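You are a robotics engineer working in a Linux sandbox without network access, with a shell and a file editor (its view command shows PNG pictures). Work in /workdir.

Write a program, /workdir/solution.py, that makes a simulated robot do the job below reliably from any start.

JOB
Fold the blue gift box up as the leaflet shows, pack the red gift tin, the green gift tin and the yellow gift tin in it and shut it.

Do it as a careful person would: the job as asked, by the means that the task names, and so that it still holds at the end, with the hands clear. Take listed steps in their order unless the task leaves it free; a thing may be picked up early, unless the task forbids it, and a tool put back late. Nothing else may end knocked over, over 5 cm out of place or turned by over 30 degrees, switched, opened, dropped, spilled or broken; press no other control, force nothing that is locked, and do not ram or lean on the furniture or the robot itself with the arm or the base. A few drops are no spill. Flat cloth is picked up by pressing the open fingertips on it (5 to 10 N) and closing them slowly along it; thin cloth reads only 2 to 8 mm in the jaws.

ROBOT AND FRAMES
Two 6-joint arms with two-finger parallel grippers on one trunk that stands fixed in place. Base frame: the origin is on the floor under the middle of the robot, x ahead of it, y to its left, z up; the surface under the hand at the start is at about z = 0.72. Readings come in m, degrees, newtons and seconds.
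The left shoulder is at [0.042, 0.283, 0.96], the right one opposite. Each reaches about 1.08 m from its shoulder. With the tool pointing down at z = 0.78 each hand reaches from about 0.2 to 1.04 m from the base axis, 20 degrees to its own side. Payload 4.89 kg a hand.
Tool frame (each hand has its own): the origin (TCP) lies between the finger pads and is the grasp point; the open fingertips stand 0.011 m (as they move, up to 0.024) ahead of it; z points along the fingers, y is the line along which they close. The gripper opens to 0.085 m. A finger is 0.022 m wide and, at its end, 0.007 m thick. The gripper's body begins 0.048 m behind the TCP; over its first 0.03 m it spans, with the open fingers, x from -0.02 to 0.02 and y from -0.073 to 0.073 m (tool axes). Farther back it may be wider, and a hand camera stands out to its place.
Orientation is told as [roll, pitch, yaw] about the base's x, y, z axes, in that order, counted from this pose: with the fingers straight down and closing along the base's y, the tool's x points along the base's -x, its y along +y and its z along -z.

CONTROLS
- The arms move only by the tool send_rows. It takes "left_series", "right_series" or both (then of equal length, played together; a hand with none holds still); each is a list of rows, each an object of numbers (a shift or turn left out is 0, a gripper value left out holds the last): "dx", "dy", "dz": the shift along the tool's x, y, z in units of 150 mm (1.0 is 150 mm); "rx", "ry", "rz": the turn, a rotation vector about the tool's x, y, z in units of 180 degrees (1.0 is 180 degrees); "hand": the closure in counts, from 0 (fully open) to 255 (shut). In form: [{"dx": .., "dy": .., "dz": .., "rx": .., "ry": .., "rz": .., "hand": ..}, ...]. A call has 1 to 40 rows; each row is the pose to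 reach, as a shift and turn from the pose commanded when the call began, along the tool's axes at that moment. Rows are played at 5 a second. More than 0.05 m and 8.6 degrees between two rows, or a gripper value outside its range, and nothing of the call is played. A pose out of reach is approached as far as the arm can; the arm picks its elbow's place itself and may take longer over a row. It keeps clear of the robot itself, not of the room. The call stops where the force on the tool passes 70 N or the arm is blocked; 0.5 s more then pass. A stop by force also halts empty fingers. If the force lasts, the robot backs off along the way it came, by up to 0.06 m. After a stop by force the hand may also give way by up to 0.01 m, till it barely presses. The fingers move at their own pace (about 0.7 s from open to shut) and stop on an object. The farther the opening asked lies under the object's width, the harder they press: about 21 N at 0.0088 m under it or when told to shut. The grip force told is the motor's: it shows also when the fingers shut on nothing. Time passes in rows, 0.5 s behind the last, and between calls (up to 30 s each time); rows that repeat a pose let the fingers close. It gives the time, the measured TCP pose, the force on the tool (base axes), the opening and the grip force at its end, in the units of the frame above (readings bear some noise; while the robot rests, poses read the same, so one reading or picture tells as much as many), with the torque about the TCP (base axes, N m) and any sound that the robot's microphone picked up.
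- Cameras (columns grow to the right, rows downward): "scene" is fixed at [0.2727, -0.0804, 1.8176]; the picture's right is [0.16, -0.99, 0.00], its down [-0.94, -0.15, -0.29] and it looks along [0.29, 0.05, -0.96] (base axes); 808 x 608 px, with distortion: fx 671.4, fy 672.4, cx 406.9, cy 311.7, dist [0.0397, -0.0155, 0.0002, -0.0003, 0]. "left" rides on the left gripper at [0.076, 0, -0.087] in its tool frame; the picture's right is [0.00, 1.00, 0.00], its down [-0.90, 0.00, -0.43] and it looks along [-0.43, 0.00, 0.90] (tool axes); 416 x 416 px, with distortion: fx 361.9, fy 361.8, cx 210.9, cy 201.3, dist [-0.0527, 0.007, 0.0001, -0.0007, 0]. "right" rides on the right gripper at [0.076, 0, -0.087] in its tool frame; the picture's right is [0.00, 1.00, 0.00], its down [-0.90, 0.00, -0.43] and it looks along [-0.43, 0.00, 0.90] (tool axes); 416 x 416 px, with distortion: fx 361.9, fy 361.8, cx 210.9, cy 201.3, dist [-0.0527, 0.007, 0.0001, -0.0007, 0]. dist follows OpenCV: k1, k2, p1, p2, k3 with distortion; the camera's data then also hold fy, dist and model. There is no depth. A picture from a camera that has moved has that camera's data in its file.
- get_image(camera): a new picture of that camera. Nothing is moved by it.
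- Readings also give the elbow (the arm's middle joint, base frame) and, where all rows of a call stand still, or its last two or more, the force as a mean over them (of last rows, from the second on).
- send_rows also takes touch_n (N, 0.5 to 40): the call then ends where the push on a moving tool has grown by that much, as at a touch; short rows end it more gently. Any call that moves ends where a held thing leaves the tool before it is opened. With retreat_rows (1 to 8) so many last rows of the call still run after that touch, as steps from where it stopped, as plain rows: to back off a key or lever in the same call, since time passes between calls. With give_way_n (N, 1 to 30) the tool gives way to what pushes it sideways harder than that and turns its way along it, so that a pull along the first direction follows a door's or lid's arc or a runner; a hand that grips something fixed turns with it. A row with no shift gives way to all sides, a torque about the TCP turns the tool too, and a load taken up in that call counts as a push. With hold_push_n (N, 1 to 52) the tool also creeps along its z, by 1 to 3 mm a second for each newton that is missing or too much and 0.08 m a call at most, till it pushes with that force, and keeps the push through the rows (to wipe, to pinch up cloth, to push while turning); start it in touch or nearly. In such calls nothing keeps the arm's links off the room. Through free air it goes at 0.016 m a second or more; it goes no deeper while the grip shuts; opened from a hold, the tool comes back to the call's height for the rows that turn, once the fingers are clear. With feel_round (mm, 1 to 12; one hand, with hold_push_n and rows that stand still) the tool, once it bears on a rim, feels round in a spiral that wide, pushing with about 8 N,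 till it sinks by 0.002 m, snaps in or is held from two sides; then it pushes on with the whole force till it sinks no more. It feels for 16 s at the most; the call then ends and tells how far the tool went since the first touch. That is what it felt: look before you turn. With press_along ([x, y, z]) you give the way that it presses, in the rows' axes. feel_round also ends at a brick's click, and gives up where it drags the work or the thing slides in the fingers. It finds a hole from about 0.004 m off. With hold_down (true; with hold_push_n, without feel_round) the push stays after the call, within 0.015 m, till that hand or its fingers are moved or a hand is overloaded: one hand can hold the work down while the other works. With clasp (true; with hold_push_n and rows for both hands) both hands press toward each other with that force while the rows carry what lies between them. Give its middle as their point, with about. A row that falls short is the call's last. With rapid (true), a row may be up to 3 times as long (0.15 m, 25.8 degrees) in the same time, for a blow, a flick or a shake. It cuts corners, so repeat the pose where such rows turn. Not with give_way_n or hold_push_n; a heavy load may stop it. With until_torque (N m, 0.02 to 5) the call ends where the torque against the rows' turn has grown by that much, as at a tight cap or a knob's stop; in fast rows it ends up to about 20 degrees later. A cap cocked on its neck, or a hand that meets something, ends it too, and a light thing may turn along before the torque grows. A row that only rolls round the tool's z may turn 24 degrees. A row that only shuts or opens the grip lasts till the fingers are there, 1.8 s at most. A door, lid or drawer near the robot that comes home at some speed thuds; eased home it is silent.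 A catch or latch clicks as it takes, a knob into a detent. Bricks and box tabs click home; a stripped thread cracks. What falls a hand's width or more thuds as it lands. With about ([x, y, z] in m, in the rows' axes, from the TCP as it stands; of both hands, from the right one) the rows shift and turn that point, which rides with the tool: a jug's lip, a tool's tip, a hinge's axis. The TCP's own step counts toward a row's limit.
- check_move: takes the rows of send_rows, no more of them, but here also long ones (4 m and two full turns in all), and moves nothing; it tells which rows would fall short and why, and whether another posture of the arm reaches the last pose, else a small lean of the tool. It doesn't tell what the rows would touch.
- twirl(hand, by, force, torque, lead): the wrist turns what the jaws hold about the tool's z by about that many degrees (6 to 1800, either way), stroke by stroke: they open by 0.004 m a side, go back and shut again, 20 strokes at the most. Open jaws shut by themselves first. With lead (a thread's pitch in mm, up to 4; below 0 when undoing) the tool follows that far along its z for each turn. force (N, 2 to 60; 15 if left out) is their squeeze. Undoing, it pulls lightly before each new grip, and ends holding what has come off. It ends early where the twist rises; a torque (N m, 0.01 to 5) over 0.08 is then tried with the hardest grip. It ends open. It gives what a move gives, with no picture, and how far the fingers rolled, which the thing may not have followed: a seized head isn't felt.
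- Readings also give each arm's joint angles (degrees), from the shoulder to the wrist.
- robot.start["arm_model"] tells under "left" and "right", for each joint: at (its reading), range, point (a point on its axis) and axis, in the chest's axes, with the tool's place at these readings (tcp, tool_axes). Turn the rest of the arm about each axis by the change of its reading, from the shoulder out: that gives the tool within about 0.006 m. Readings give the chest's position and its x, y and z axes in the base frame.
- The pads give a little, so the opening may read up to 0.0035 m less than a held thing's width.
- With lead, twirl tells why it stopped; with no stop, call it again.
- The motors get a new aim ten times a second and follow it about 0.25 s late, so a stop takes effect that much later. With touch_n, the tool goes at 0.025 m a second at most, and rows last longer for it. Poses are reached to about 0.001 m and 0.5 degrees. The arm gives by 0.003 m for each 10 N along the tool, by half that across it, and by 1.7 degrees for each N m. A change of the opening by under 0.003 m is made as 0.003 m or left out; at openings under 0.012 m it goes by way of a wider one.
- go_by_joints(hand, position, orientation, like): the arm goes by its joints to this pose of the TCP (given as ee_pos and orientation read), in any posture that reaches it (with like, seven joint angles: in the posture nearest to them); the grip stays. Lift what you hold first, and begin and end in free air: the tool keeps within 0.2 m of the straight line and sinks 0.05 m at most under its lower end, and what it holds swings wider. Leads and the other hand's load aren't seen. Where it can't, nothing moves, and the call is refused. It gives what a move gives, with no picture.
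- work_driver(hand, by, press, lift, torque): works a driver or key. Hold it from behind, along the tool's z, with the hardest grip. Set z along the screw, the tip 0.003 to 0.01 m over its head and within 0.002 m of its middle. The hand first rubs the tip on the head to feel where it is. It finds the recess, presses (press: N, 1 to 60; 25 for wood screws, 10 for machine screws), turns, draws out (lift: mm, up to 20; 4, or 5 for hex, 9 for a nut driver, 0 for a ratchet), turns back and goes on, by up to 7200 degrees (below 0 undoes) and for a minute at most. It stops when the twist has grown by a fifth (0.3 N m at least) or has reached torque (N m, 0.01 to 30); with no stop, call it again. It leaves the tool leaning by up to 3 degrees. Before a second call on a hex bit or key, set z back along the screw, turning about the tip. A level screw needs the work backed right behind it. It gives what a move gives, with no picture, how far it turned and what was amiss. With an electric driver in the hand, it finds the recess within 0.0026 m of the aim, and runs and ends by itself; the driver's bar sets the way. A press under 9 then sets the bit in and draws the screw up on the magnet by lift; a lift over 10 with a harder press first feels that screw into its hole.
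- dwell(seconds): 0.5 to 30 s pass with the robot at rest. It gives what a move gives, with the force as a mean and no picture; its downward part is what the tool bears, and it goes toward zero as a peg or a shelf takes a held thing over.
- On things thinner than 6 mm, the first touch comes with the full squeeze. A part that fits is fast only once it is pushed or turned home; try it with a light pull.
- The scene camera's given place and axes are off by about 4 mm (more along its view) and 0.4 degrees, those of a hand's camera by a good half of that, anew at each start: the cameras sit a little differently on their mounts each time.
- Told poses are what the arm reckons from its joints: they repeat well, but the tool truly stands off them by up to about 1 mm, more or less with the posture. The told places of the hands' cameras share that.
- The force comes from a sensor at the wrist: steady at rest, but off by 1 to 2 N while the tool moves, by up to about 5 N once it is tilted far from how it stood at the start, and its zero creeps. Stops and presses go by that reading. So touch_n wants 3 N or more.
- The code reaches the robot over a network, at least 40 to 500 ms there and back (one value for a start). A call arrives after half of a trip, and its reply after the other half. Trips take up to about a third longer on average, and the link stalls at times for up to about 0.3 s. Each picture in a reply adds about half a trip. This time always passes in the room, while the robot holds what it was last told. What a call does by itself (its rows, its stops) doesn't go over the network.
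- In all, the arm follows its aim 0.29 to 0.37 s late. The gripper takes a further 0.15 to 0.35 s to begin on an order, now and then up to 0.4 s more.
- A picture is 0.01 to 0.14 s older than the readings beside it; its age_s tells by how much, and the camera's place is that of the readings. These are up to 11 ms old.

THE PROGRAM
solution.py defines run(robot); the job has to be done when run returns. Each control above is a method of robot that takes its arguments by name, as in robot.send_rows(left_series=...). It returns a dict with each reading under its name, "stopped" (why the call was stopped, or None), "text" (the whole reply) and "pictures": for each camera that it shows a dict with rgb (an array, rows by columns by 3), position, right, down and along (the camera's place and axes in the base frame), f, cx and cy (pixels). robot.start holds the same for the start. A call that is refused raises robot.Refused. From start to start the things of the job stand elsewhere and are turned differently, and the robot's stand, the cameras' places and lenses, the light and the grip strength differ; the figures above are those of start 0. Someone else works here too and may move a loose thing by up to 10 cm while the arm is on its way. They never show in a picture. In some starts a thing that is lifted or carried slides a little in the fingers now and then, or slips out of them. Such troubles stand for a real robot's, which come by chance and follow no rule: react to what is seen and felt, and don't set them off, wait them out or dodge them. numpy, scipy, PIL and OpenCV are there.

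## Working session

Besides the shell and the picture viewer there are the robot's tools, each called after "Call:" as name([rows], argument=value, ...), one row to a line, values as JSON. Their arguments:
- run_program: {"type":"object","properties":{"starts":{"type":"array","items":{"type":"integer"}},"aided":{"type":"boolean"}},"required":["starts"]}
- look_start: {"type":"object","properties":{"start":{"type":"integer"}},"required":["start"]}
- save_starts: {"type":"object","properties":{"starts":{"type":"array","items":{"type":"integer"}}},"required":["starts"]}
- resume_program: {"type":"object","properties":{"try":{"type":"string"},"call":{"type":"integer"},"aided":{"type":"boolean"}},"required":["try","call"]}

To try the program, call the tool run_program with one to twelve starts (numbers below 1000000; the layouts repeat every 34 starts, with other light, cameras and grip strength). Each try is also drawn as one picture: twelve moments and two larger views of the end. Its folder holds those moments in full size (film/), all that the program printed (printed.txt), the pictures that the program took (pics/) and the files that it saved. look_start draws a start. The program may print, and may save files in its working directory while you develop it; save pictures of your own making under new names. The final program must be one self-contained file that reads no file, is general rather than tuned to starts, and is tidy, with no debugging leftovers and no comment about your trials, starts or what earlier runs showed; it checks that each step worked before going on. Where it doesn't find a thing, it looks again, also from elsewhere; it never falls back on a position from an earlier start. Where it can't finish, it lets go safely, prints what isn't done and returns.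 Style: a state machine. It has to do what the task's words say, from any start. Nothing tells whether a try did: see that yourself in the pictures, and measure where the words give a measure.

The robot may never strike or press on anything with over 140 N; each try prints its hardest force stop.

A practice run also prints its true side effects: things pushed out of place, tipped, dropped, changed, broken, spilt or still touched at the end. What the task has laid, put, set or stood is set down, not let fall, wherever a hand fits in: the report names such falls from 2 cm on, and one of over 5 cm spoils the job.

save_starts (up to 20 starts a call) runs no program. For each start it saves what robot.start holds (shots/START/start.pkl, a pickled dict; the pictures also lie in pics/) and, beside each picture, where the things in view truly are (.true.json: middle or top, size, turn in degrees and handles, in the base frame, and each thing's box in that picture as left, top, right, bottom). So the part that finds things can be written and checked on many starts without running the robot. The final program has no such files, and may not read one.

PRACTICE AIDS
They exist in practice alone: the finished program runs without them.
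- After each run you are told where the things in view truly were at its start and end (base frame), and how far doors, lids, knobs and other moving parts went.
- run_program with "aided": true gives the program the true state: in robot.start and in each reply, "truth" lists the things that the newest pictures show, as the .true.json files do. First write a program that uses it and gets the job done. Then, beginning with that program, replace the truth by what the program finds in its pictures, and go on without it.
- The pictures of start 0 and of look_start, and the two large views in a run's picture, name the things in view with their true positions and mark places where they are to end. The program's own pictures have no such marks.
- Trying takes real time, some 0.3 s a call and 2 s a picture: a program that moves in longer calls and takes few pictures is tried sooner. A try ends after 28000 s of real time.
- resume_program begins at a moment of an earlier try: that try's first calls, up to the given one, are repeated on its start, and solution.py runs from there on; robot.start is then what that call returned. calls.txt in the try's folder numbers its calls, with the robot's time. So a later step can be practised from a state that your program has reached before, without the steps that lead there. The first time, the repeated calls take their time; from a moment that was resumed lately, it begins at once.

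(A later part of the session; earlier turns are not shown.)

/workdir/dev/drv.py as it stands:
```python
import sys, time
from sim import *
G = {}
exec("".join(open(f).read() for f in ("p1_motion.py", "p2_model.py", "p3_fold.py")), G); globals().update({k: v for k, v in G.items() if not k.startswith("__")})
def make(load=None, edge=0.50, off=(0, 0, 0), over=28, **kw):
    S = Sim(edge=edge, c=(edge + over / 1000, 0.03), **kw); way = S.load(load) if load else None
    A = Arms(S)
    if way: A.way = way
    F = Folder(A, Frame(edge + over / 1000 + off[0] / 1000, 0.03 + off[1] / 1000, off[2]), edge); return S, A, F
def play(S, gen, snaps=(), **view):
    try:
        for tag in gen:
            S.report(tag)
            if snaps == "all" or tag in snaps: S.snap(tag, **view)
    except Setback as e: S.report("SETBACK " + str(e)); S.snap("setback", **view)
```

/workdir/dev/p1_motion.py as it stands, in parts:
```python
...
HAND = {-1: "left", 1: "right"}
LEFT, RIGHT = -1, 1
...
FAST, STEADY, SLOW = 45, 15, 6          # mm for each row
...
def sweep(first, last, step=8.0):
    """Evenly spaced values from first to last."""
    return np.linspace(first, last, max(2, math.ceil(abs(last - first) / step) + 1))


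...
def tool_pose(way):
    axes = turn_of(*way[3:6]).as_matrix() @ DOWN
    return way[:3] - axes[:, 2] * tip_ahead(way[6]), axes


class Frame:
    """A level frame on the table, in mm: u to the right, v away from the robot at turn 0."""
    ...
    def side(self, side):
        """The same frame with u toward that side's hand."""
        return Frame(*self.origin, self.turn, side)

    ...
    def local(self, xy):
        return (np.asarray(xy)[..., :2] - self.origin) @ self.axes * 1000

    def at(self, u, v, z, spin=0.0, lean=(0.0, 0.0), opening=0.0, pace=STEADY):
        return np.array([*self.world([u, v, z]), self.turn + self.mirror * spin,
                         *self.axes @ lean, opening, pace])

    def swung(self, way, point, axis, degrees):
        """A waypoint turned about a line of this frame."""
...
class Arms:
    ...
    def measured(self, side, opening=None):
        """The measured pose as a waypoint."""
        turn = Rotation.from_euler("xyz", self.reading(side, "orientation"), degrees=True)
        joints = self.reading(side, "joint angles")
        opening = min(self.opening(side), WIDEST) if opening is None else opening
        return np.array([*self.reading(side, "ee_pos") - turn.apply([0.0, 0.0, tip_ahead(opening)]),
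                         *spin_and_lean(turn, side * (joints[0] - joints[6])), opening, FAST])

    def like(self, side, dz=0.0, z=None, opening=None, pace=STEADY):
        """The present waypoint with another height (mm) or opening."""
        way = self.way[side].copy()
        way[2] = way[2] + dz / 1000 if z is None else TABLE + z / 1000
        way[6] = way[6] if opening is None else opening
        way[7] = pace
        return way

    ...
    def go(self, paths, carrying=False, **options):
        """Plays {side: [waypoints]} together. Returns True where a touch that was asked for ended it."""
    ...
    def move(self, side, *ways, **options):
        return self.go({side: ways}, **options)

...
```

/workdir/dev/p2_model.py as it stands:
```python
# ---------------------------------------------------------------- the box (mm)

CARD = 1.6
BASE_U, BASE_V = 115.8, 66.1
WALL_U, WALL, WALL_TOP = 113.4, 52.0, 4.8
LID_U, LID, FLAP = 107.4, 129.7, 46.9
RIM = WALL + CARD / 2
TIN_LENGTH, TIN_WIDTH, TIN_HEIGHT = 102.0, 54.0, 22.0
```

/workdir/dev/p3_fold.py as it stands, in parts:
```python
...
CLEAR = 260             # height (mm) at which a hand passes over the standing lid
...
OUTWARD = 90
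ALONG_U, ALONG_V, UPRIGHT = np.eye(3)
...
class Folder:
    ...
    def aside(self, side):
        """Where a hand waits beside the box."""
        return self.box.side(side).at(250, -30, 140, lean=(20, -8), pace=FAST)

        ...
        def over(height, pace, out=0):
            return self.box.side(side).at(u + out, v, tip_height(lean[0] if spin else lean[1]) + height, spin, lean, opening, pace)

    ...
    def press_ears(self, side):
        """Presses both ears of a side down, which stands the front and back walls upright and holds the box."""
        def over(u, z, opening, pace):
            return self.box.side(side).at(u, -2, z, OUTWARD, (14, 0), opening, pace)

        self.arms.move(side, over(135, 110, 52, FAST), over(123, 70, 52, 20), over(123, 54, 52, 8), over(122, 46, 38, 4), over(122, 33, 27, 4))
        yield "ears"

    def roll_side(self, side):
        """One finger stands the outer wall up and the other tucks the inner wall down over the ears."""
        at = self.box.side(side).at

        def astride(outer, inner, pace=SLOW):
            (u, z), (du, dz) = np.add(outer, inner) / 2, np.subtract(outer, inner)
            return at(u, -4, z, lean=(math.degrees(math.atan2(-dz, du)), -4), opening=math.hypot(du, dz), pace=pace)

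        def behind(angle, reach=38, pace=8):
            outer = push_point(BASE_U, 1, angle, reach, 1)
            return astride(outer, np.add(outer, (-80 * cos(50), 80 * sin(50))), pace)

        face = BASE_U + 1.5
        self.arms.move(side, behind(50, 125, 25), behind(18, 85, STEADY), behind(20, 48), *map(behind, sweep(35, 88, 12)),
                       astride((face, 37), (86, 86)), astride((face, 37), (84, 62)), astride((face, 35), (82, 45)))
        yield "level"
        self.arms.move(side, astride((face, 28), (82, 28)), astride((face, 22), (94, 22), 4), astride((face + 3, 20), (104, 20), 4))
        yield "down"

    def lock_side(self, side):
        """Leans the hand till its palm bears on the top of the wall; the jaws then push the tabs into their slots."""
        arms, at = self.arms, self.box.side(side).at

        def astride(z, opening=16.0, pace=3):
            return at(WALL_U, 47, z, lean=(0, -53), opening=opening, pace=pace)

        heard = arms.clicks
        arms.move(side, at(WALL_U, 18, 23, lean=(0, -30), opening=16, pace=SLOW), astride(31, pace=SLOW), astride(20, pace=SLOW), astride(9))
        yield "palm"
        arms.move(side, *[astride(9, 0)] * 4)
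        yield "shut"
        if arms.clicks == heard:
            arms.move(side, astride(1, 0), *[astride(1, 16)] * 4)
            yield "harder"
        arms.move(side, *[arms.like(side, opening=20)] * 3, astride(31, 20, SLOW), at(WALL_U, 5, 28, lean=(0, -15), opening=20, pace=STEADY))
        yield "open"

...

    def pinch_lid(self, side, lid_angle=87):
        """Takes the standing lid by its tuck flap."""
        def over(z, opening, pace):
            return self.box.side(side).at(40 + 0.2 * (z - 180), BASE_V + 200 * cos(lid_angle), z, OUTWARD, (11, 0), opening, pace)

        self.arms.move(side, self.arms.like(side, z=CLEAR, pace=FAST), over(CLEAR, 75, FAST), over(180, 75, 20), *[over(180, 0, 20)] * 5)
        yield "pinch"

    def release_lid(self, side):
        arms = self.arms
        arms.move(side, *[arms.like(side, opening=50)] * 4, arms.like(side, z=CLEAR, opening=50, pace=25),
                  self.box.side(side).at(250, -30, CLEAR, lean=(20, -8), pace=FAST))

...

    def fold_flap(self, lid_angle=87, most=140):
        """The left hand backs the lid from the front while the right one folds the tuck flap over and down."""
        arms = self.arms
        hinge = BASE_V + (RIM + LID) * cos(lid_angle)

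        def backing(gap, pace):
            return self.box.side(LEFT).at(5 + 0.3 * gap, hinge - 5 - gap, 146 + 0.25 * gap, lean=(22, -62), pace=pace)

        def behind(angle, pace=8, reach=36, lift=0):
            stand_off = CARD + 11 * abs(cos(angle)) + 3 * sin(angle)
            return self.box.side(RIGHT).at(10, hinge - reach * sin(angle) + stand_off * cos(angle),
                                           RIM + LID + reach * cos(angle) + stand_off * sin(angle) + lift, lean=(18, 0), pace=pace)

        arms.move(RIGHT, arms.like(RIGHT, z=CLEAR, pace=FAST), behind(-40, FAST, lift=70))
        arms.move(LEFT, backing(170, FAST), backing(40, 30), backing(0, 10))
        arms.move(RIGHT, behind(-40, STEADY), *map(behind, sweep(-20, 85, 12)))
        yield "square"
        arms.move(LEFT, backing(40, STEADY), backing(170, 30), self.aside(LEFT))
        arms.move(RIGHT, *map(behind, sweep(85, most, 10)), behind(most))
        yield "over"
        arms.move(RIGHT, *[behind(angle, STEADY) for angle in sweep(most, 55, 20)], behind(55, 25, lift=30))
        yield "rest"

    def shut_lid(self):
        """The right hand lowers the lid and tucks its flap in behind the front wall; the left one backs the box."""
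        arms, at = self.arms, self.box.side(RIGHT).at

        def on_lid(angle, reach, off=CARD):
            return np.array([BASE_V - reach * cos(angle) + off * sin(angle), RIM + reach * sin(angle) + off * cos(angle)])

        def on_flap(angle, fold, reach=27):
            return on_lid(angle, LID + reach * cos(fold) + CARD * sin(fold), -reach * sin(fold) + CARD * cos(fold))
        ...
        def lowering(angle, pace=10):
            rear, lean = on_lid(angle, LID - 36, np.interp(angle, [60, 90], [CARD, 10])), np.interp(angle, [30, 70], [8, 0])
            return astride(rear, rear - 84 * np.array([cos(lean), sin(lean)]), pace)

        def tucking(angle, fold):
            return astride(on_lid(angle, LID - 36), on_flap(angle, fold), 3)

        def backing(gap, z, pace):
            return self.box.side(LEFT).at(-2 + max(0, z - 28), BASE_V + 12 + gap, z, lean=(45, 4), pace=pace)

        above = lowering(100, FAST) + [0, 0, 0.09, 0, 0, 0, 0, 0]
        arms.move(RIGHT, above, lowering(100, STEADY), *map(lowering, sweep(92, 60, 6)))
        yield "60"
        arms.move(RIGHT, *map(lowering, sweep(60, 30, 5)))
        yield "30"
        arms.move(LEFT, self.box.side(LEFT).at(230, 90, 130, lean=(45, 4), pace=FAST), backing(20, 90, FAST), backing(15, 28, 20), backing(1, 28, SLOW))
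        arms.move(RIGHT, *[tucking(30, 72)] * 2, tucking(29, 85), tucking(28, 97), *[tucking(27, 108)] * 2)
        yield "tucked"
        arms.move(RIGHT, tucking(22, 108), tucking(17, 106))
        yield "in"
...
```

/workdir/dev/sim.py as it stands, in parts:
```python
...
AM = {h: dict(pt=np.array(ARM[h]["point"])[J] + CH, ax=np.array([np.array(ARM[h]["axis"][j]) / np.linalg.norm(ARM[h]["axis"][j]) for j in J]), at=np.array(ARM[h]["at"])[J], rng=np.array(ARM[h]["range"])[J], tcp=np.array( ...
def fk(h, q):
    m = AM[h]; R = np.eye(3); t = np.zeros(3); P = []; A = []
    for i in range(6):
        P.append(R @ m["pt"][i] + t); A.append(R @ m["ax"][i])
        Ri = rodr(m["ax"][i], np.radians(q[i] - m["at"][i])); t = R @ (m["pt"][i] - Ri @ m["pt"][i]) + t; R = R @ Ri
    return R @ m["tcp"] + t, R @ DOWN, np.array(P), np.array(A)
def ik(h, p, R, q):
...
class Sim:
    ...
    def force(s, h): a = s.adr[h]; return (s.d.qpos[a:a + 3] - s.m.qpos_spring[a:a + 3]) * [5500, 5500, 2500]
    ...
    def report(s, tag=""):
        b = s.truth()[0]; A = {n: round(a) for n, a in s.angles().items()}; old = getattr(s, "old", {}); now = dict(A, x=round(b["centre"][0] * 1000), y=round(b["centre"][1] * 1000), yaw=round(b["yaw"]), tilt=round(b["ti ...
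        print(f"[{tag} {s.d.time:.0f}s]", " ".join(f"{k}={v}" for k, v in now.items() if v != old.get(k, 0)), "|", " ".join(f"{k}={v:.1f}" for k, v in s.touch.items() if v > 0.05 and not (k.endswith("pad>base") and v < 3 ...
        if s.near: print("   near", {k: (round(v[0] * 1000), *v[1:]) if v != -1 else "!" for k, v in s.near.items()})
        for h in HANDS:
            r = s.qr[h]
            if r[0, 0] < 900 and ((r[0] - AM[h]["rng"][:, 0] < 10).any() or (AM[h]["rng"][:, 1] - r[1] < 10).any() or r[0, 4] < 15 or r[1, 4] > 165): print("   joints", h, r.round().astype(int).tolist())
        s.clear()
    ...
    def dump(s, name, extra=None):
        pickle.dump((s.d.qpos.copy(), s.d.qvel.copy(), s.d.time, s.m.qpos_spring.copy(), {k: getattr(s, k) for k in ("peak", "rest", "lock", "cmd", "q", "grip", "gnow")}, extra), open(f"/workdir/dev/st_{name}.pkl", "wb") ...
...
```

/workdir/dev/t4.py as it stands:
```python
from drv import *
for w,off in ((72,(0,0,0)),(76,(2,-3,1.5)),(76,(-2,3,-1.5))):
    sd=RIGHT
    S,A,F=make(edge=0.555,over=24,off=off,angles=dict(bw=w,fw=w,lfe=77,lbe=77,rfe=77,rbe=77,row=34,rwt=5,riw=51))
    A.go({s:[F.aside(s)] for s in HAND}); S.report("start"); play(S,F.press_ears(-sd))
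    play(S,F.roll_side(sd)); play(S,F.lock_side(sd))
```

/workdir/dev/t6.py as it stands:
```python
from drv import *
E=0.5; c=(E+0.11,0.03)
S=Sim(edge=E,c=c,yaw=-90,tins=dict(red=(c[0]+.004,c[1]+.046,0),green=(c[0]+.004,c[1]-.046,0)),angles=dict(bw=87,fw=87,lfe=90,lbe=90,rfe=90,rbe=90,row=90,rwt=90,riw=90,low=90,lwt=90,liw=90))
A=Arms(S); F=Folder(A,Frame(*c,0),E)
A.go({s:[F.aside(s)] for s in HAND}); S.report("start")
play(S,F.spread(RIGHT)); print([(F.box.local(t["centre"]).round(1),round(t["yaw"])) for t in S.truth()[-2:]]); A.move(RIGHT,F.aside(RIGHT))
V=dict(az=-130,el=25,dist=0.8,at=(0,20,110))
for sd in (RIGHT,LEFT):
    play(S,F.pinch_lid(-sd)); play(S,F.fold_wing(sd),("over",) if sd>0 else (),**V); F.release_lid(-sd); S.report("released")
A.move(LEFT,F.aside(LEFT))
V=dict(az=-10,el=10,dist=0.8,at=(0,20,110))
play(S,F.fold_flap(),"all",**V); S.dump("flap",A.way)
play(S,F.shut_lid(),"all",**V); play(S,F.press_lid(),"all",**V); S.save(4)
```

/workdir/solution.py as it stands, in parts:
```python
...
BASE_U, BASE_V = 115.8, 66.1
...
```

View /workdir/v/a.png

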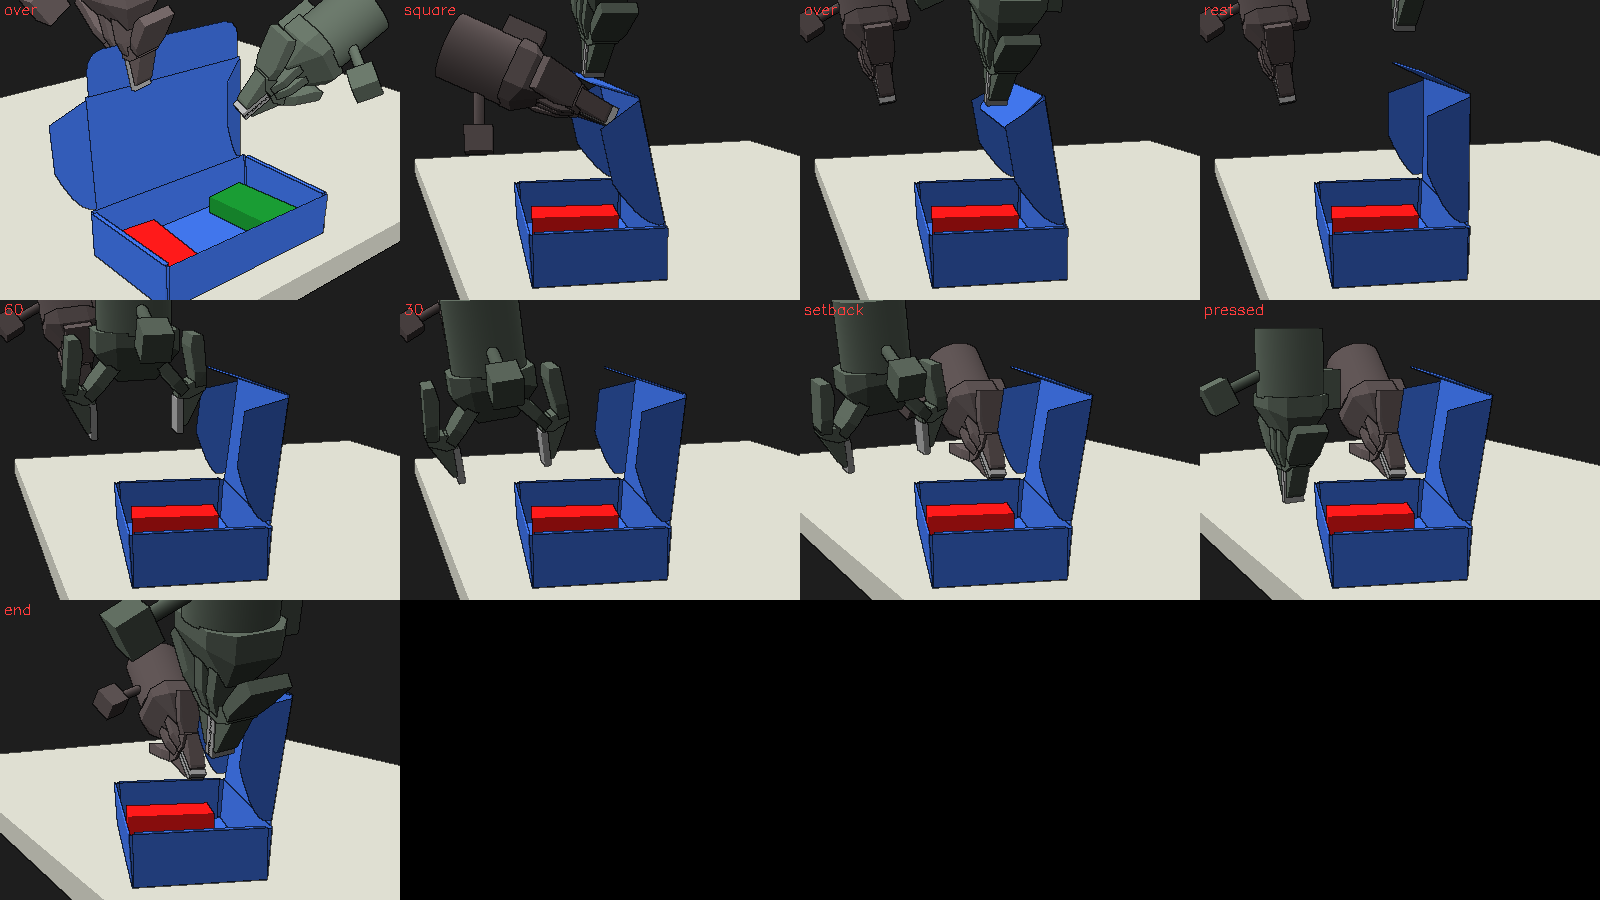

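```bash
cd /workdir/dev; python - <<'E'
s=open('p3_fold.py').read()
s=s.replace("over(123, 54, 52, 8), over(122, 46, 38, 4), over(122, 33, 27, 4))","over(123, 54, 52, 8), over(121, 45, 38, 4), over(106, 41, 32, 4), over(106, 34, 27, 4))")
s=s.replace("astride((face + 3, 20), (104, 20), 4))","astride((face + 6, 20), (102, 20), 4))").replace("def astride(z, opening=16.0, pace=3)","def astride(z, opening=21.0, pace=3)").replace("lean=(0, -30), opening=16","lean=(0, -30), opening=21").replace("astride(1, 16)","astride(1)")
i=s.index('    def pinch_lid'); j=s.index('    def release_lid')
s=s[:i]+'''    def flap_grip(self, side, lid, fold=0.0, opening=0.0, reach=19, pace=10):
        """The pose of a hand that holds the tuck flap, with the lid that far from shut and the flap folded so far."""
        lean = lid - 90 - fold
        upright = self.box.side(side).at(40 + 0.2 * reach, BASE_V + 3, RIM + LID + reach, OUTWARD, (11, 0), opening, pace)
        folded = self.box.side(side).swung(upright, (0, BASE_V + 3, RIM + LID), ALONG_U, fold)
        return self.box.side(side).swung(folded, (0, BASE_V + 3, RIM), ALONG_U, 90 - lid)

    def pinch_lid(self, side, lid=93):
        """Takes the standing lid by its tuck flap."""
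        self.arms.move(side, self.arms.like(side, z=CLEAR, pace=FAST), self.flap_grip(side, lid, 0, 75, 80, FAST),
                       self.flap_grip(side, lid, 0, 75, pace=20), *[self.flap_grip(side, lid)] * 5)
        yield "pinch"

'''+s[j:]
i=s.index('    def fold_flap'); j=s.index('    def shut_lid')
s=s[:i]+'''    def fold_flap(self, lid=93, most=136):
        """The right hand, which holds the tuck flap, leans the lid back and overfolds the flap."""
        arms, grip = self.arms, self.flap_grip
        arms.move(RIGHT, *[grip(RIGHT, angle) for angle in sweep(lid, 120, 6)],
                  *[grip(RIGHT, np.interp(fold, [0, 80], [120, 150]), fold) for fold in sweep(0, most, 7)], grip(RIGHT, 150, most))
        yield "over"
        arms.move(RIGHT, *[grip(RIGHT, 150, fold) for fold in sweep(most, 78, 7)], *[grip(RIGHT, angle, 78) for angle in sweep(150, 96, 6)])
        yield "back"
        arms.move(RIGHT, *[grip(RIGHT, 96, 78, 30)] * 4, grip(RIGHT, 96, 78, 30, 75, STEADY))
        yield "rest"

'''+s[j:]
s=s.replace('''        above = lowering(100, FAST) + [0, 0, 0.09, 0, 0, 0, 0, 0]
        arms.move(RIGHT, above, lowering(100, STEADY), *map(lowering, sweep(92, 60, 6)))''','''        above = lowering(122, FAST) + [0, 0, 0.11, 0, 0, 0, 0, 0]
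        arms.move(RIGHT, arms.like(RIGHT, z=CLEAR, pace=30), above, lowering(122, STEADY), *map(lowering, sweep(116, 60, 6)))''')
s=s.replace("np.interp(angle, [30, 70], [8, 0])","np.interp(angle, [30, 70, 125], [8, 0, -28])")
open('p3_fold.py','w').write(s)
s=open('t6.py').read()
s=s.replace('F.release_lid(-sd); S.report("released")','sd>0 and F.release_lid(-sd); S.report("released")').replace("green=(c[0]+.004,c[1]-.046,0))","green=(c[0]+.004,c[1]-.046,0))")
open('t6.py','w').write(s)
E
python t4.py; python t6.py
```

```text
[start 2s] fw=72 bw=72 lfe=77 rfe=77 lbe=77 rbe=77 row=34 rwt=5 riw=51 x=579 y=30 yaw=-90 lock= | 
[ears 7s] fw=89 bw=87 lid=-1 lfe=98 rfe=84 lbe=96 rbe=81 row=31 | l:pad>lfe=18.2 l:pad>lbe=14.5
[level 14s] fw=90 bw=88 lid=0 lfe=101 rfe=90 lbe=99 rbe=90 row=91 rwt=14 riw=99 y=32 | l:pad>lfe=18.1 l:pad>lbe=14.5 r:pad>row=1.6 r:pad>rwt=0.3 r:pad>riw=1.8
[down 15s] lfe=102 rwt=20 riw=145 | l:pad>lfe=16.3 l:pad>lbe=14.3 r:pad>riw=2.5
[palm 19s] fw=91 bw=89 lid=-2 lfe=101 rfe=89 lbe=106 rbe=89 llw=-1 low=1 row=89 rwt=72 riw=108 x=597 y=36 yaw=-80 | l:pad>lfe=19.6 l:pad>lbe=13.5 r:pad>riw=5.8 l:couplerp>llw=0.6 r:palm>rwt=12.2 r:linkp>fw=11.0
[shut 20s] fw=90 bw=88 lfe=99 rfe=90 lbe=104 rbe=90 row=91 rwt=74 riw=107 y=34 | r:linkp>fw=10.4 l:pad>lfe=21.2 l:pad>lbe=6.8 r:linkn>row=23.8 r:palm>rwt=11.5 r:pad>riw=30.0
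[harder 22s] lid=-1 rfe=89 rbe=89 low=0 row=89 rwt=91 riw=90 lock=r | r:linkp>fw=15.7 l:pad>lfe=21.2 l:pad>lbe=7.3 l:couplerp>llw=0.1 r:linkn>row=21.3 r:palm>rwt=30.7 r:pad>riw=30.7
[open 25s] fw=91 bw=89 lid=-2 lbe=103 row=90 rwt=90 x=595 y=33 yaw=-82 | r:linkp>fw=6.4 l:pad>lfe=21.2 l:pad>lbe=11.0 l:couplerp>llw=0.3 r:palm>rwt=31.6 r:pad>riw=4.9 r:linkn>row=1.4
[start 2s] fw=76 bw=76 lfe=77 rfe=77 lbe=77 rbe=77 row=34 rwt=5 riw=51 x=579 y=30 yaw=-90 lock= | 
[ears 7s] fw=91 bw=87 lid=-1 lfe=100 rfe=89 lbe=97 rbe=81 row=32 | l:pad>lfe=20.7 l:pad>lbe=10.7
[level 14s] lid=0 rbe=89 row=90 rwt=14 riw=100 | l:pad>lfe=21.2 l:pad>lbe=8.2 r:pad>row=2.2 r:pad>riw=1.8
[down 15s] lfe=101 rfe=90 rbe=90 row=91 rwt=22 riw=145 | l:pad>lfe=21.0 l:pad>lbe=8.0 r:pad>riw=3.5
[palm 19s] bw=88 lid=-1 lfe=98 lbe=102 rbe=89 llw=-1 low=1 row=89 rwt=91 riw=90 x=599 y=33 yaw=-79 lock=r | l:pad>lfe=26.5 l:pad>lbe=7.9 r:pad>riw=9.7 r:palm>rwt=11.6 r:linkp>fw=13.3
[shut 20s] lfe=94 lbe=99 rbe=90 row=91 rwt=90 riw=91 y=31 yaw=-80 | r:linkp>fw=15.2 l:pad>lfe=26.2 l:pad>lbe=3.0 r:linkn>row=27.9 r:palm>rwt=15.4 r:pad>riw=30.0
[open 23s] rfe=89 rbe=89 llw=0 low=0 row=90 riw=90 | r:linkp>fw=6.7 l:pad>lfe=24.5 l:pad>lbe=5.8 r:palm>rwt=14.3 r:pad>riw=1.2 l:couplerp>llw=0.1 r:linkn>row=0.4
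[start 2s] fw=76 bw=76 lfe=77 rfe=77 lbe=77 rbe=77 row=34 rwt=5 riw=51 x=579 y=30 yaw=-90 lock= | 
[ears 7s] fw=89 bw=88 lid=-1 lfe=98 rfe=84 lbe=97 rbe=84 row=31 | l:pad>lfe=16.5 l:pad>lbe=13.0
[level 14s] fw=91 bw=90 lfe=105 rfe=90 lbe=103 rbe=90 llw=-1 row=91 rwt=14 riw=98 y=35 | l:pad>lfe=16.4 l:pad>lbe=12.9 r:pad>row=1.7 r:pad>rwt=0.2 l:couplerp>llw=0.1 r:pad>riw=1.8
[down 15s] lbe=104 rwt=20 riw=145 | l:pad>lfe=13.4 l:pad>lbe=12.2 l:couplerp>llw=0.2 r:pad>riw=3.0
[palm 19s] bw=91 lid=-7 lfe=102 lbe=109 llw=-3 low=1 rwt=42 riw=137 x=596 y=37 yaw=-80 | l:pad>lfe=16.7 l:pad>lbe=11.3 r:pad>riw=8.1 l:couplerp>llw=0.8 r:linkp>fw=19.6 r:palm>rwt=3.7
[shut 20s] fw=90 bw=90 lid=-6 rwt=39 riw=140 | r:linkp>fw=16.4 l:pad>lfe=18.6 l:pad>lbe=4.3 l:couplerp>llw=0.5 r:linkn>row=27.4 r:palm>rwt=19.6 r:pad>riw=25.4
[harder 22s] rfe=89 rbe=89 low=0 row=90 rwt=65 riw=115 | r:linkp>fw=27.0 l:pad>lfe=18.5 l:pad>lbe=5.5 l:couplerp>llw=0.5 r:linkn>row=22.6 r:palm>rwt=16.4 r:pad>riw=27.4
[open 25s] fw=91 bw=91 lid=-5 lfe=103 lbe=107 low=1 row=89 rwt=38 riw=124 x=590 y=35 yaw=-83 | r:linkp>fw=25.6 l:pad>lfe=17.1 l:pad>lbe=12.7 l:couplerp>llw=1.0 r:linkn>row=7.2 r:palm>rwt=10.3 r:pad>riw=7.8
[start 2s] fw=87 bw=87 lfe=90 rfe=90 lbe=90 rbe=90 low=90 row=90 lwt=90 rwt=90 liw=90 riw=90 x=610 y=30 yaw=-90 lock=lr | 
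[spread 8s]  | 
[(array([-73.5,   5.1]), -5), (array([73.5,  5.1]), 5)]
[pinch 15s]  | l:pad>tf=40.2
[over 22s] bw=85 tf=2 rlw=154 x=605 y=31 | l:pad>tf=61.8 r:pad>rlw=2.7
[rest 24s] bw=86 tf=1 rlw=80 x=607 y=30 | r:pad>rlw=2.1 l:pad>tf=58.9
[released 29s] bw=87 tf=0 rlw=79 | 
[pinch 34s] bw=86 tf=1 | r:pad>tf=40.2
[over 41s] bw=85 lid=-1 tf=2 llw=156 x=603 y=29 | r:pad>tf=59.0 l:pad>llw=2.9
[rest 43s] bw=86 lid=0 tf=1 llw=80 x=606 y=30 | l:pad>llw=1.7 r:pad>tf=47.6
[released 43s]  | 
[over 51s] lid=-55 tf=136 x=610 | r:pad>tf=51.1
   near {'right OUT OF REACH': '!', 'room': (25, 'right:elbow', 'bar', 50.6), 'table': (-2, 'right:fore', 'table', 51.0), 'arm-card': (8, 'right:w1', 'fw', 51.0)}
   joints right [[15, 36, -97, 39, 72, -84], [24, 150, 73, 132, 103, -71]]
[back 58s] bw=91 lid=-9 tf=79 x=611 | r:pad>tf=47.8
   near {'right OUT OF REACH': '!', 'table': (-2, 'right:fore', 'table', 51.7), 'arm-card': (8, 'right:w1', 'fw', 51.7), 'room': (17, 'right:elbow', 'bar', 56.7)}
   joints right [[18, 117, -111, 60, 85, -84], [29, 150, -77, 132, 106, -72]]
[rest 60s] bw=86 lid=-20 tf=70 | r:pad>tf=0.8
   near {'right OUT OF REACH': '!', 'room': (27, 'right:elbow', 'bar', 58.2)}
   joints right [[29, 150, -119, 105, 107, -81], [31, 152, -111, 111, 108, -80]]
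[60 69s] bw=91 lid=28 tf=69 | r:pad>lid=0.9
   near {'right OUT OF REACH': '!', 'room': (7, 'right:elbow', 'bar', 60.5)}
   joints right [[20, 82, -119, 31, 74, -80], [31, 150, -25, 102, 108, -63]]
[30 71s] lid=31 row=89 lwt=94 rwt=94 liw=87 riw=87 x=569 y=31 yaw=-92 | r:pad>lid=9.1 r:palm>tf=9.7
   near {'right OUT OF REACH': '!'}
   joints right [[27, 120, -103, 33, 84, -63], [29, 128, -93, 37, 87, -61]]
[tucked 78s] bw=90 lid=27 tf=119 rlw=80 row=90 lwt=90 rwt=90 liw=90 riw=90 x=558 | r:pad>lid=22.5 r:palm>tf=30.0 r:linkp>tf=1.9 r:back>tf=8.9 r:elbowp>tf=13.3 l:cam>lid=6.5 r:pad>tf=9.0
   near {'right OUT OF REACH': '!', 'room': (29, 'right:elbow', 'bar', 77.5)}
   joints right [[27, 123, -106, 33, 84, -63], [30, 131, -97, 45, 92, -60]]
[in 80s] bw=89 lid=35 tf=120 lfe=89 rfe=89 lbe=89 rbe=89 llw=81 lwt=97 rwt=97 liw=84 riw=84 | r:pad>lid=19.8 r:palm>tf=35.0 r:back>tf=7.5 r:elbowp>tf=9.4 r:pad>tf=9.8
   near {'right OUT OF REACH': '!', 'room': (1, 'right:elbow', 'bar', 79.6)}
   joints right [[31, 132, -110, 46, 93, -61], [33, 136, -107, 52, 97, -60]]
[down 83s] fw=85 bw=85 lid=64 tf=78 llw=87 rlw=87 low=89 row=89 lwt=89 rwt=89 liw=90 riw=90 tilt=4 | r:pad>lid=39.3 r:palm>tf=51.5 r:linkp>tf=5.0 r:back>tf=7.4 r:elbowp>tf=7.9 r:back>fw=14.4 r:palm>lid=1.3
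   near {'right OUT OF REACH': '!', 'room': (-1, 'right:elbow', 'bar', 82.1)}
   joints right [[31, 134, -111, 45, 93, -59], [33, 138, -109, 49, 95, -59]]
[free 86s] fw=87 bw=90 lid=36 tf=81 lbe=90 llw=83 rlw=82 lwt=90 rwt=90 x=557 y=32 tilt=0 | r:back>fw=6.2 r:palm>lid=5.7 r:pad>lid=34.0 r:palm>tf=23.4 r:linkp>tf=5.2 r:back>tf=16.4 r:elbowp>tf=17.0
   near {'right OUT OF REACH': '!', 'room': (1, 'right:elbow', 'bar', 82.8)}
   joints right [[31, 131, -110, 41, 91, -59], [32, 137, -108, 47, 94, -59]]
[SETBACK a move was stopped: right: the force on the tool passed its limit 89s] bw=88 lid=12 tf=128 lfe=90 rfe=90 llw=80 rlw=79 low=90 row=90 x=563 y=66 yaw=-168 | r:pad>lid=33.0 r:elbowp>tf=22.0 r:linkn>lid=24.7 r:palm>tf=61.2 r:back>tf=19.7 r:pad>tf=37.3
   near {'right OUT OF REACH': '!', 'room': (28, 'right:elbow', 'bar', 85.7)}
   joints right [[31, 119, -107, 29, 91, -53], [32, 131, -89, 40, 94, 30]]
```

View /workdir/v/a.png

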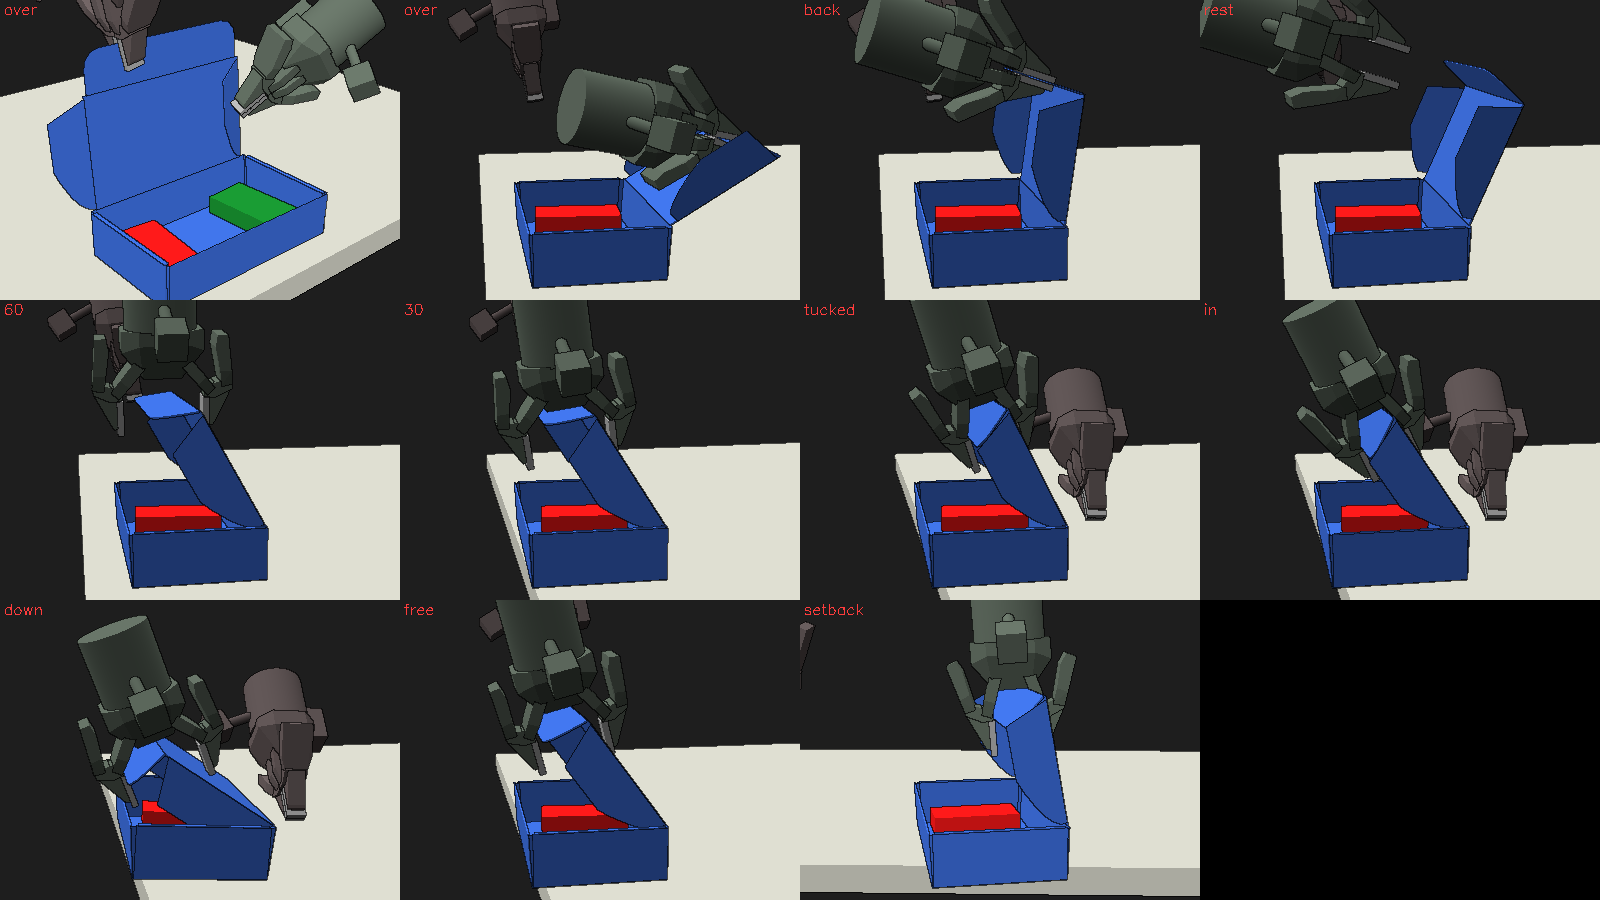

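```bash
cd /workdir/dev; cat > t7.py <<'E'
from drv import *
print(AM["right"]["rng"].T, AM["right"]["at"], AM["right"]["pt"].round(3), AM["right"]["ax"].round(2), AM["right"]["tcp"])
for E in (0.45,0.6):
    F=Folder(None,Frame(E+0.11,0,0),E); q=AM["right"]["at"].copy()
    for lid,fold in [(93,0),(120,0),(130,25),(140,55),(150,80),(150,100),(150,120),(150,136),(150,78),(120,78),(96,78)]:
        q,e=ik("right",*tool_pose(F.flap_grip(RIGHT,lid,fold)),q); P=fk("right",q)[2]; print(E,lid,fold,q.round(),round(e,4),P[2].round(2),P[3].round(2),P[4].round(2))
E
python t7.py
```

```text
[[-170.  -95.    2.  -66. -170. -175.]
 [ 170.  112.  164.  273.  170.  175.]] [ -7.38  15.34  99.15 114.51  90.    -7.38] [[ 0.06  -0.42   0.96 ]
 [ 0.078 -0.283  0.96 ]
 [ 0.172 -0.428  1.37 ]
 [ 0.526 -0.473  1.207]
 [ 0.542 -0.347  1.207]
 [ 0.642 -0.36   1.107]] [[ 0.    0.    1.  ]
 [ 0.13  0.99  0.  ]
 [ 0.13  0.99  0.  ]
 [-0.13 -0.99  0.  ]
 [-0.99  0.13 -0.  ]
 [ 0.    0.   -1.  ]] [ 0.6417 -0.3602  0.9653]
0.45 93 0 [ 17.  28.  85. 114.  79. -72.] 0.0 [ 0.25 -0.35  1.34] [ 0.59 -0.25  1.18] [ 0.56 -0.12  1.18]
0.45 120 0 [ 14.  55.  39.  67.  72. -78.] 0.0 [ 0.4  -0.33  1.2 ] [ 0.78 -0.24  1.17] [ 0.75 -0.12  1.17]
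0.45 130 25 [ 14.  46.  58.  92.  76. -76.] 0.0 [ 0.35 -0.34  1.26] [ 0.72 -0.24  1.16] [ 0.69 -0.12  1.16]
0.45 140 55 [ 16.  38.  79. 124.  81. -74.] 0.0 [ 0.31 -0.34  1.3 ] [ 0.64 -0.24  1.12] [ 0.61 -0.12  1.12]
0.45 150 80 [ 18.  36.  91. 150.  85. -74.] 0.0 [ 0.3  -0.34  1.3 ] [ 0.6  -0.24  1.06] [ 0.56 -0.12  1.06]
0.45 150 100 [ 20.  38. 103. 183.  92. -75.] 0.0 [ 0.31 -0.32  1.29] [ 0.53 -0.24  0.99] [ 0.49 -0.12  0.99]
0.45 150 120 [ 22.  48. 107. 215.  98. -79.] 0.0 [ 0.35 -0.29  1.25] [ 0.5  -0.23  0.89] [ 0.45 -0.11  0.89]
0.45 150 136 [ 24.  58. 104. 238. 102. -84.] 0.0 [ 0.39 -0.27  1.18] [ 0.5  -0.22  0.81] [ 0.45 -0.1   0.81]
0.45 150 78 [ 17.  37.  89. 146.  85. -74.] 0.0 [ 0.3  -0.34  1.3 ] [ 0.6  -0.24  1.07] [ 0.57 -0.12  1.07]
0.45 120 78 [ 23.  32. 113. 194.  96. -75.] 0.0 [ 0.27 -0.32  1.32] [ 0.47 -0.24  1.  ] [ 0.42 -0.12  1.  ]
0.45 96 78 [ 29.  43. 120. 235. 106. -81.] 0.0 [ 0.31 -0.27  1.27] [ 0.41 -0.22  0.89] [ 0.35 -0.11  0.89]
0.6 93 0 [ 14.  47.  53. 100.  79. -76.] 0.0 [ 0.36 -0.34  1.25] [ 0.73 -0.24  1.18] [ 0.7  -0.12  1.18]
0.6 120 0 [ 12.  77.   8.  55.  73. -80.] 0.1785 [ 0.46 -0.33  1.05] [ 0.85 -0.25  1.09] [ 0.82 -0.13  1.09]
0.6 130 25 [ 12.  77.   8.  55.  76. -78.] 0.172 [ 0.46 -0.33  1.05] [ 0.85 -0.24  1.09] [ 0.82 -0.12  1.09]
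0.6 140 55 [ 13.  58.  41. 106.  80. -77.] 0.0 [ 0.41 -0.33  1.18] [ 0.79 -0.24  1.12] [ 0.76 -0.12  1.12]
0.6 150 80 [ 14.  53.  60. 135.  84. -77.] 0.0 [ 0.39 -0.33  1.22] [ 0.74 -0.24  1.06] [ 0.71 -0.12  1.06]
0.6 150 100 [ 16.  51.  77. 169.  89. -78.] 0.0 [ 0.38 -0.32  1.23] [ 0.67 -0.24  0.99] [ 0.64 -0.12  0.99]
0.6 150 120 [ 17.  57.  83. 200.  94. -81.] 0.0 [ 0.4  -0.31  1.19] [ 0.64 -0.23  0.89] [ 0.6  -0.11  0.89]
0.6 150 136 [ 18.  66.  80. 222.  97. -86.] 0.0 [ 0.43 -0.29  1.13] [ 0.64 -0.22  0.81] [ 0.6  -0.1   0.81]
0.6 150 78 [ 14.  54.  58. 131.  84. -77.] 0.0 [ 0.39 -0.33  1.21] [ 0.74 -0.24  1.07] [ 0.71 -0.12  1.07]
0.6 120 78 [ 18.  44.  89. 182.  92. -78.] 0.0 [ 0.34 -0.32  1.27] [ 0.61 -0.24  1.  ] [ 0.57 -0.11  1.  ]
0.6 96 78 [ 21.  50. 100. 222.  99. -83.] 0.0 [ 0.36 -0.3   1.23] [ 0.54 -0.22  0.89] [ 0.5  -0.11  0.89]
```

```bash
cd /workdir/dev; cat > t4.py <<'E'
from drv import *
for w,off in ((72,(0,0,0)),):
    sd=RIGHT
    S,A,F=make(edge=0.555,over=24,off=off,angles=dict(bw=w,fw=w,lfe=77,lbe=77,rfe=77,rbe=77,row=34,rwt=5,riw=51))
    A.go({s:[F.aside(s)] for s in HAND}); S.report("start"); play(S,F.press_ears(-sd))
    play(S,F.roll_side(sd)); S.dump("roll",A.way)
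    def w(S):
        S.report(str(F.box.local(A.measured(RIGHT)[:3]).round())+str(S.force("right").round(1)))
    S.watch=w
    next(F.lock_side(sd))
E
python t4.py | cut -c1-220
```

```text
[start 2s] fw=72 bw=72 lfe=77 rfe=77 lbe=77 rbe=77 row=34 rwt=5 riw=51 x=579 y=30 yaw=-90 lock= | 
[ears 7s] fw=89 bw=87 lid=-1 lfe=98 rfe=84 lbe=96 rbe=81 row=31 | l:pad>lfe=18.2 l:pad>lbe=14.5
[level 14s] fw=90 bw=88 lid=0 lfe=101 rfe=90 lbe=99 rbe=90 row=91 rwt=14 riw=99 y=32 | l:pad>lfe=18.1 l:pad>lbe=14.5 r:pad>row=1.6 r:pad>rwt=0.3 r:pad>riw=1.8
[down 15s] lfe=102 rwt=20 riw=145 | l:pad>lfe=16.3 l:pad>lbe=14.3 r:pad>riw=2.5
[[112.  -4.][-3.7  2.3  0.3] 16s] lbe=100 x=580 | l:pad>lfe=16.4 l:pad>lbe=13.5 r:pad>riw=2.1
[[112.  -4.][-3.8  2.3  0.4] 16s] fw=91 rwt=22 x=581 yaw=-89 | l:pad>lfe=16.8 l:pad>lbe=13.0 r:pad>riw=2.2
[[112.  -4.][-3.8  2.3  0.5] 16s] lbe=101 rwt=23 riw=144 x=583 yaw=-88 | l:pad>lfe=17.3 l:pad>lbe=12.3 r:pad>riw=2.3
[[112.  -4.][-3.9  2.2  0.7] 16s] rwt=25 riw=143 x=584 y=33 yaw=-87 | l:pad>lfe=17.9 l:pad>lbe=11.5 r:pad>riw=1.9
[[112.  -4.][-5.4  2.3 -0.8] 16s] lid=1 lbe=103 rwt=27 x=587 y=34 yaw=-86 | l:pad>lfe=18.2 l:pad>lbe=10.8 r:pad>riw=2.2
[[112.  -4.][-5.6  3.2 -1.5] 17s] lid=0 lbe=104 rwt=30 riw=142 x=591 y=35 yaw=-84 | l:pad>lfe=19.6 l:pad>lbe=8.5 r:pad>riw=3.5
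[[112.  -4.][-6.7  5.7 -2.2] 17s] bw=89 lid=-1 lfe=103 lbe=106 llw=-1 low=1 rwt=33 riw=143 x=594 y=36 yaw=-82 tilt=1 | l:pad>lfe=19.2 l:pad>lbe=8.4 r:pad>riw=5.8
[[112.  -4.][-7.5  7.5 -2.5] 17s] lid=-2 lfe=102 lbe=107 low=2 rwt=39 riw=140 x=596 yaw=-80 tilt=2 | l:pad>lfe=17.7 l:pad>lbe=8.8 l:couplerp>llw=0.6 r:pad>riw=5.2
[[112.  -4.][-2.1  6.1  1.2] 17s] lfe=101 lbe=106 x=597 tilt=0 | l:pad>lfe=19.3 l:pad>lbe=8.4 r:pad>riw=4.6
[[112.  -4.][-1.3  5.3  6.5] 17s] lbe=105 low=1 rwt=40 riw=139 | l:pad>lfe=18.7 l:pad>lbe=9.1 l:couplerp>llw=0.3 r:pad>riw=3.5
[[112.  -4.][-1.8  5.2 10.3] 18s] rwt=42 riw=137 | l:pad>lfe=18.2 l:pad>lbe=9.6 l:couplerp>llw=0.2 r:palm>rwt=6.8 r:pad>riw=5.4
[[112.  -4.][-2.5  5.2 15.8] 18s] rwt=46 riw=134 | l:pad>lfe=18.0 l:pad>lbe=9.7 l:couplerp>llw=0.2 r:palm>rwt=12.2 r:pad>riw=5.0
[[112.  -4.][-3.3  5.6 19.3] 18s] rfe=89 lbe=106 rbe=89 row=90 rwt=64 riw=116 | r:linkp>fw=6.2 l:pad>lfe=18.3 l:pad>lbe=9.4 l:couplerp>llw=0.2 r:palm>rwt=9.3 r:pad>riw=4.6
[[112.  -4.][-3.1  5.7 24.2] 18s] row=89 rwt=70 riw=111 | r:linkp>fw=11.0 l:pad>lfe=18.9 l:pad>lbe=8.8 l:couplerp>llw=0.2 r:palm>rwt=8.8 r:pad>riw=4.6
```

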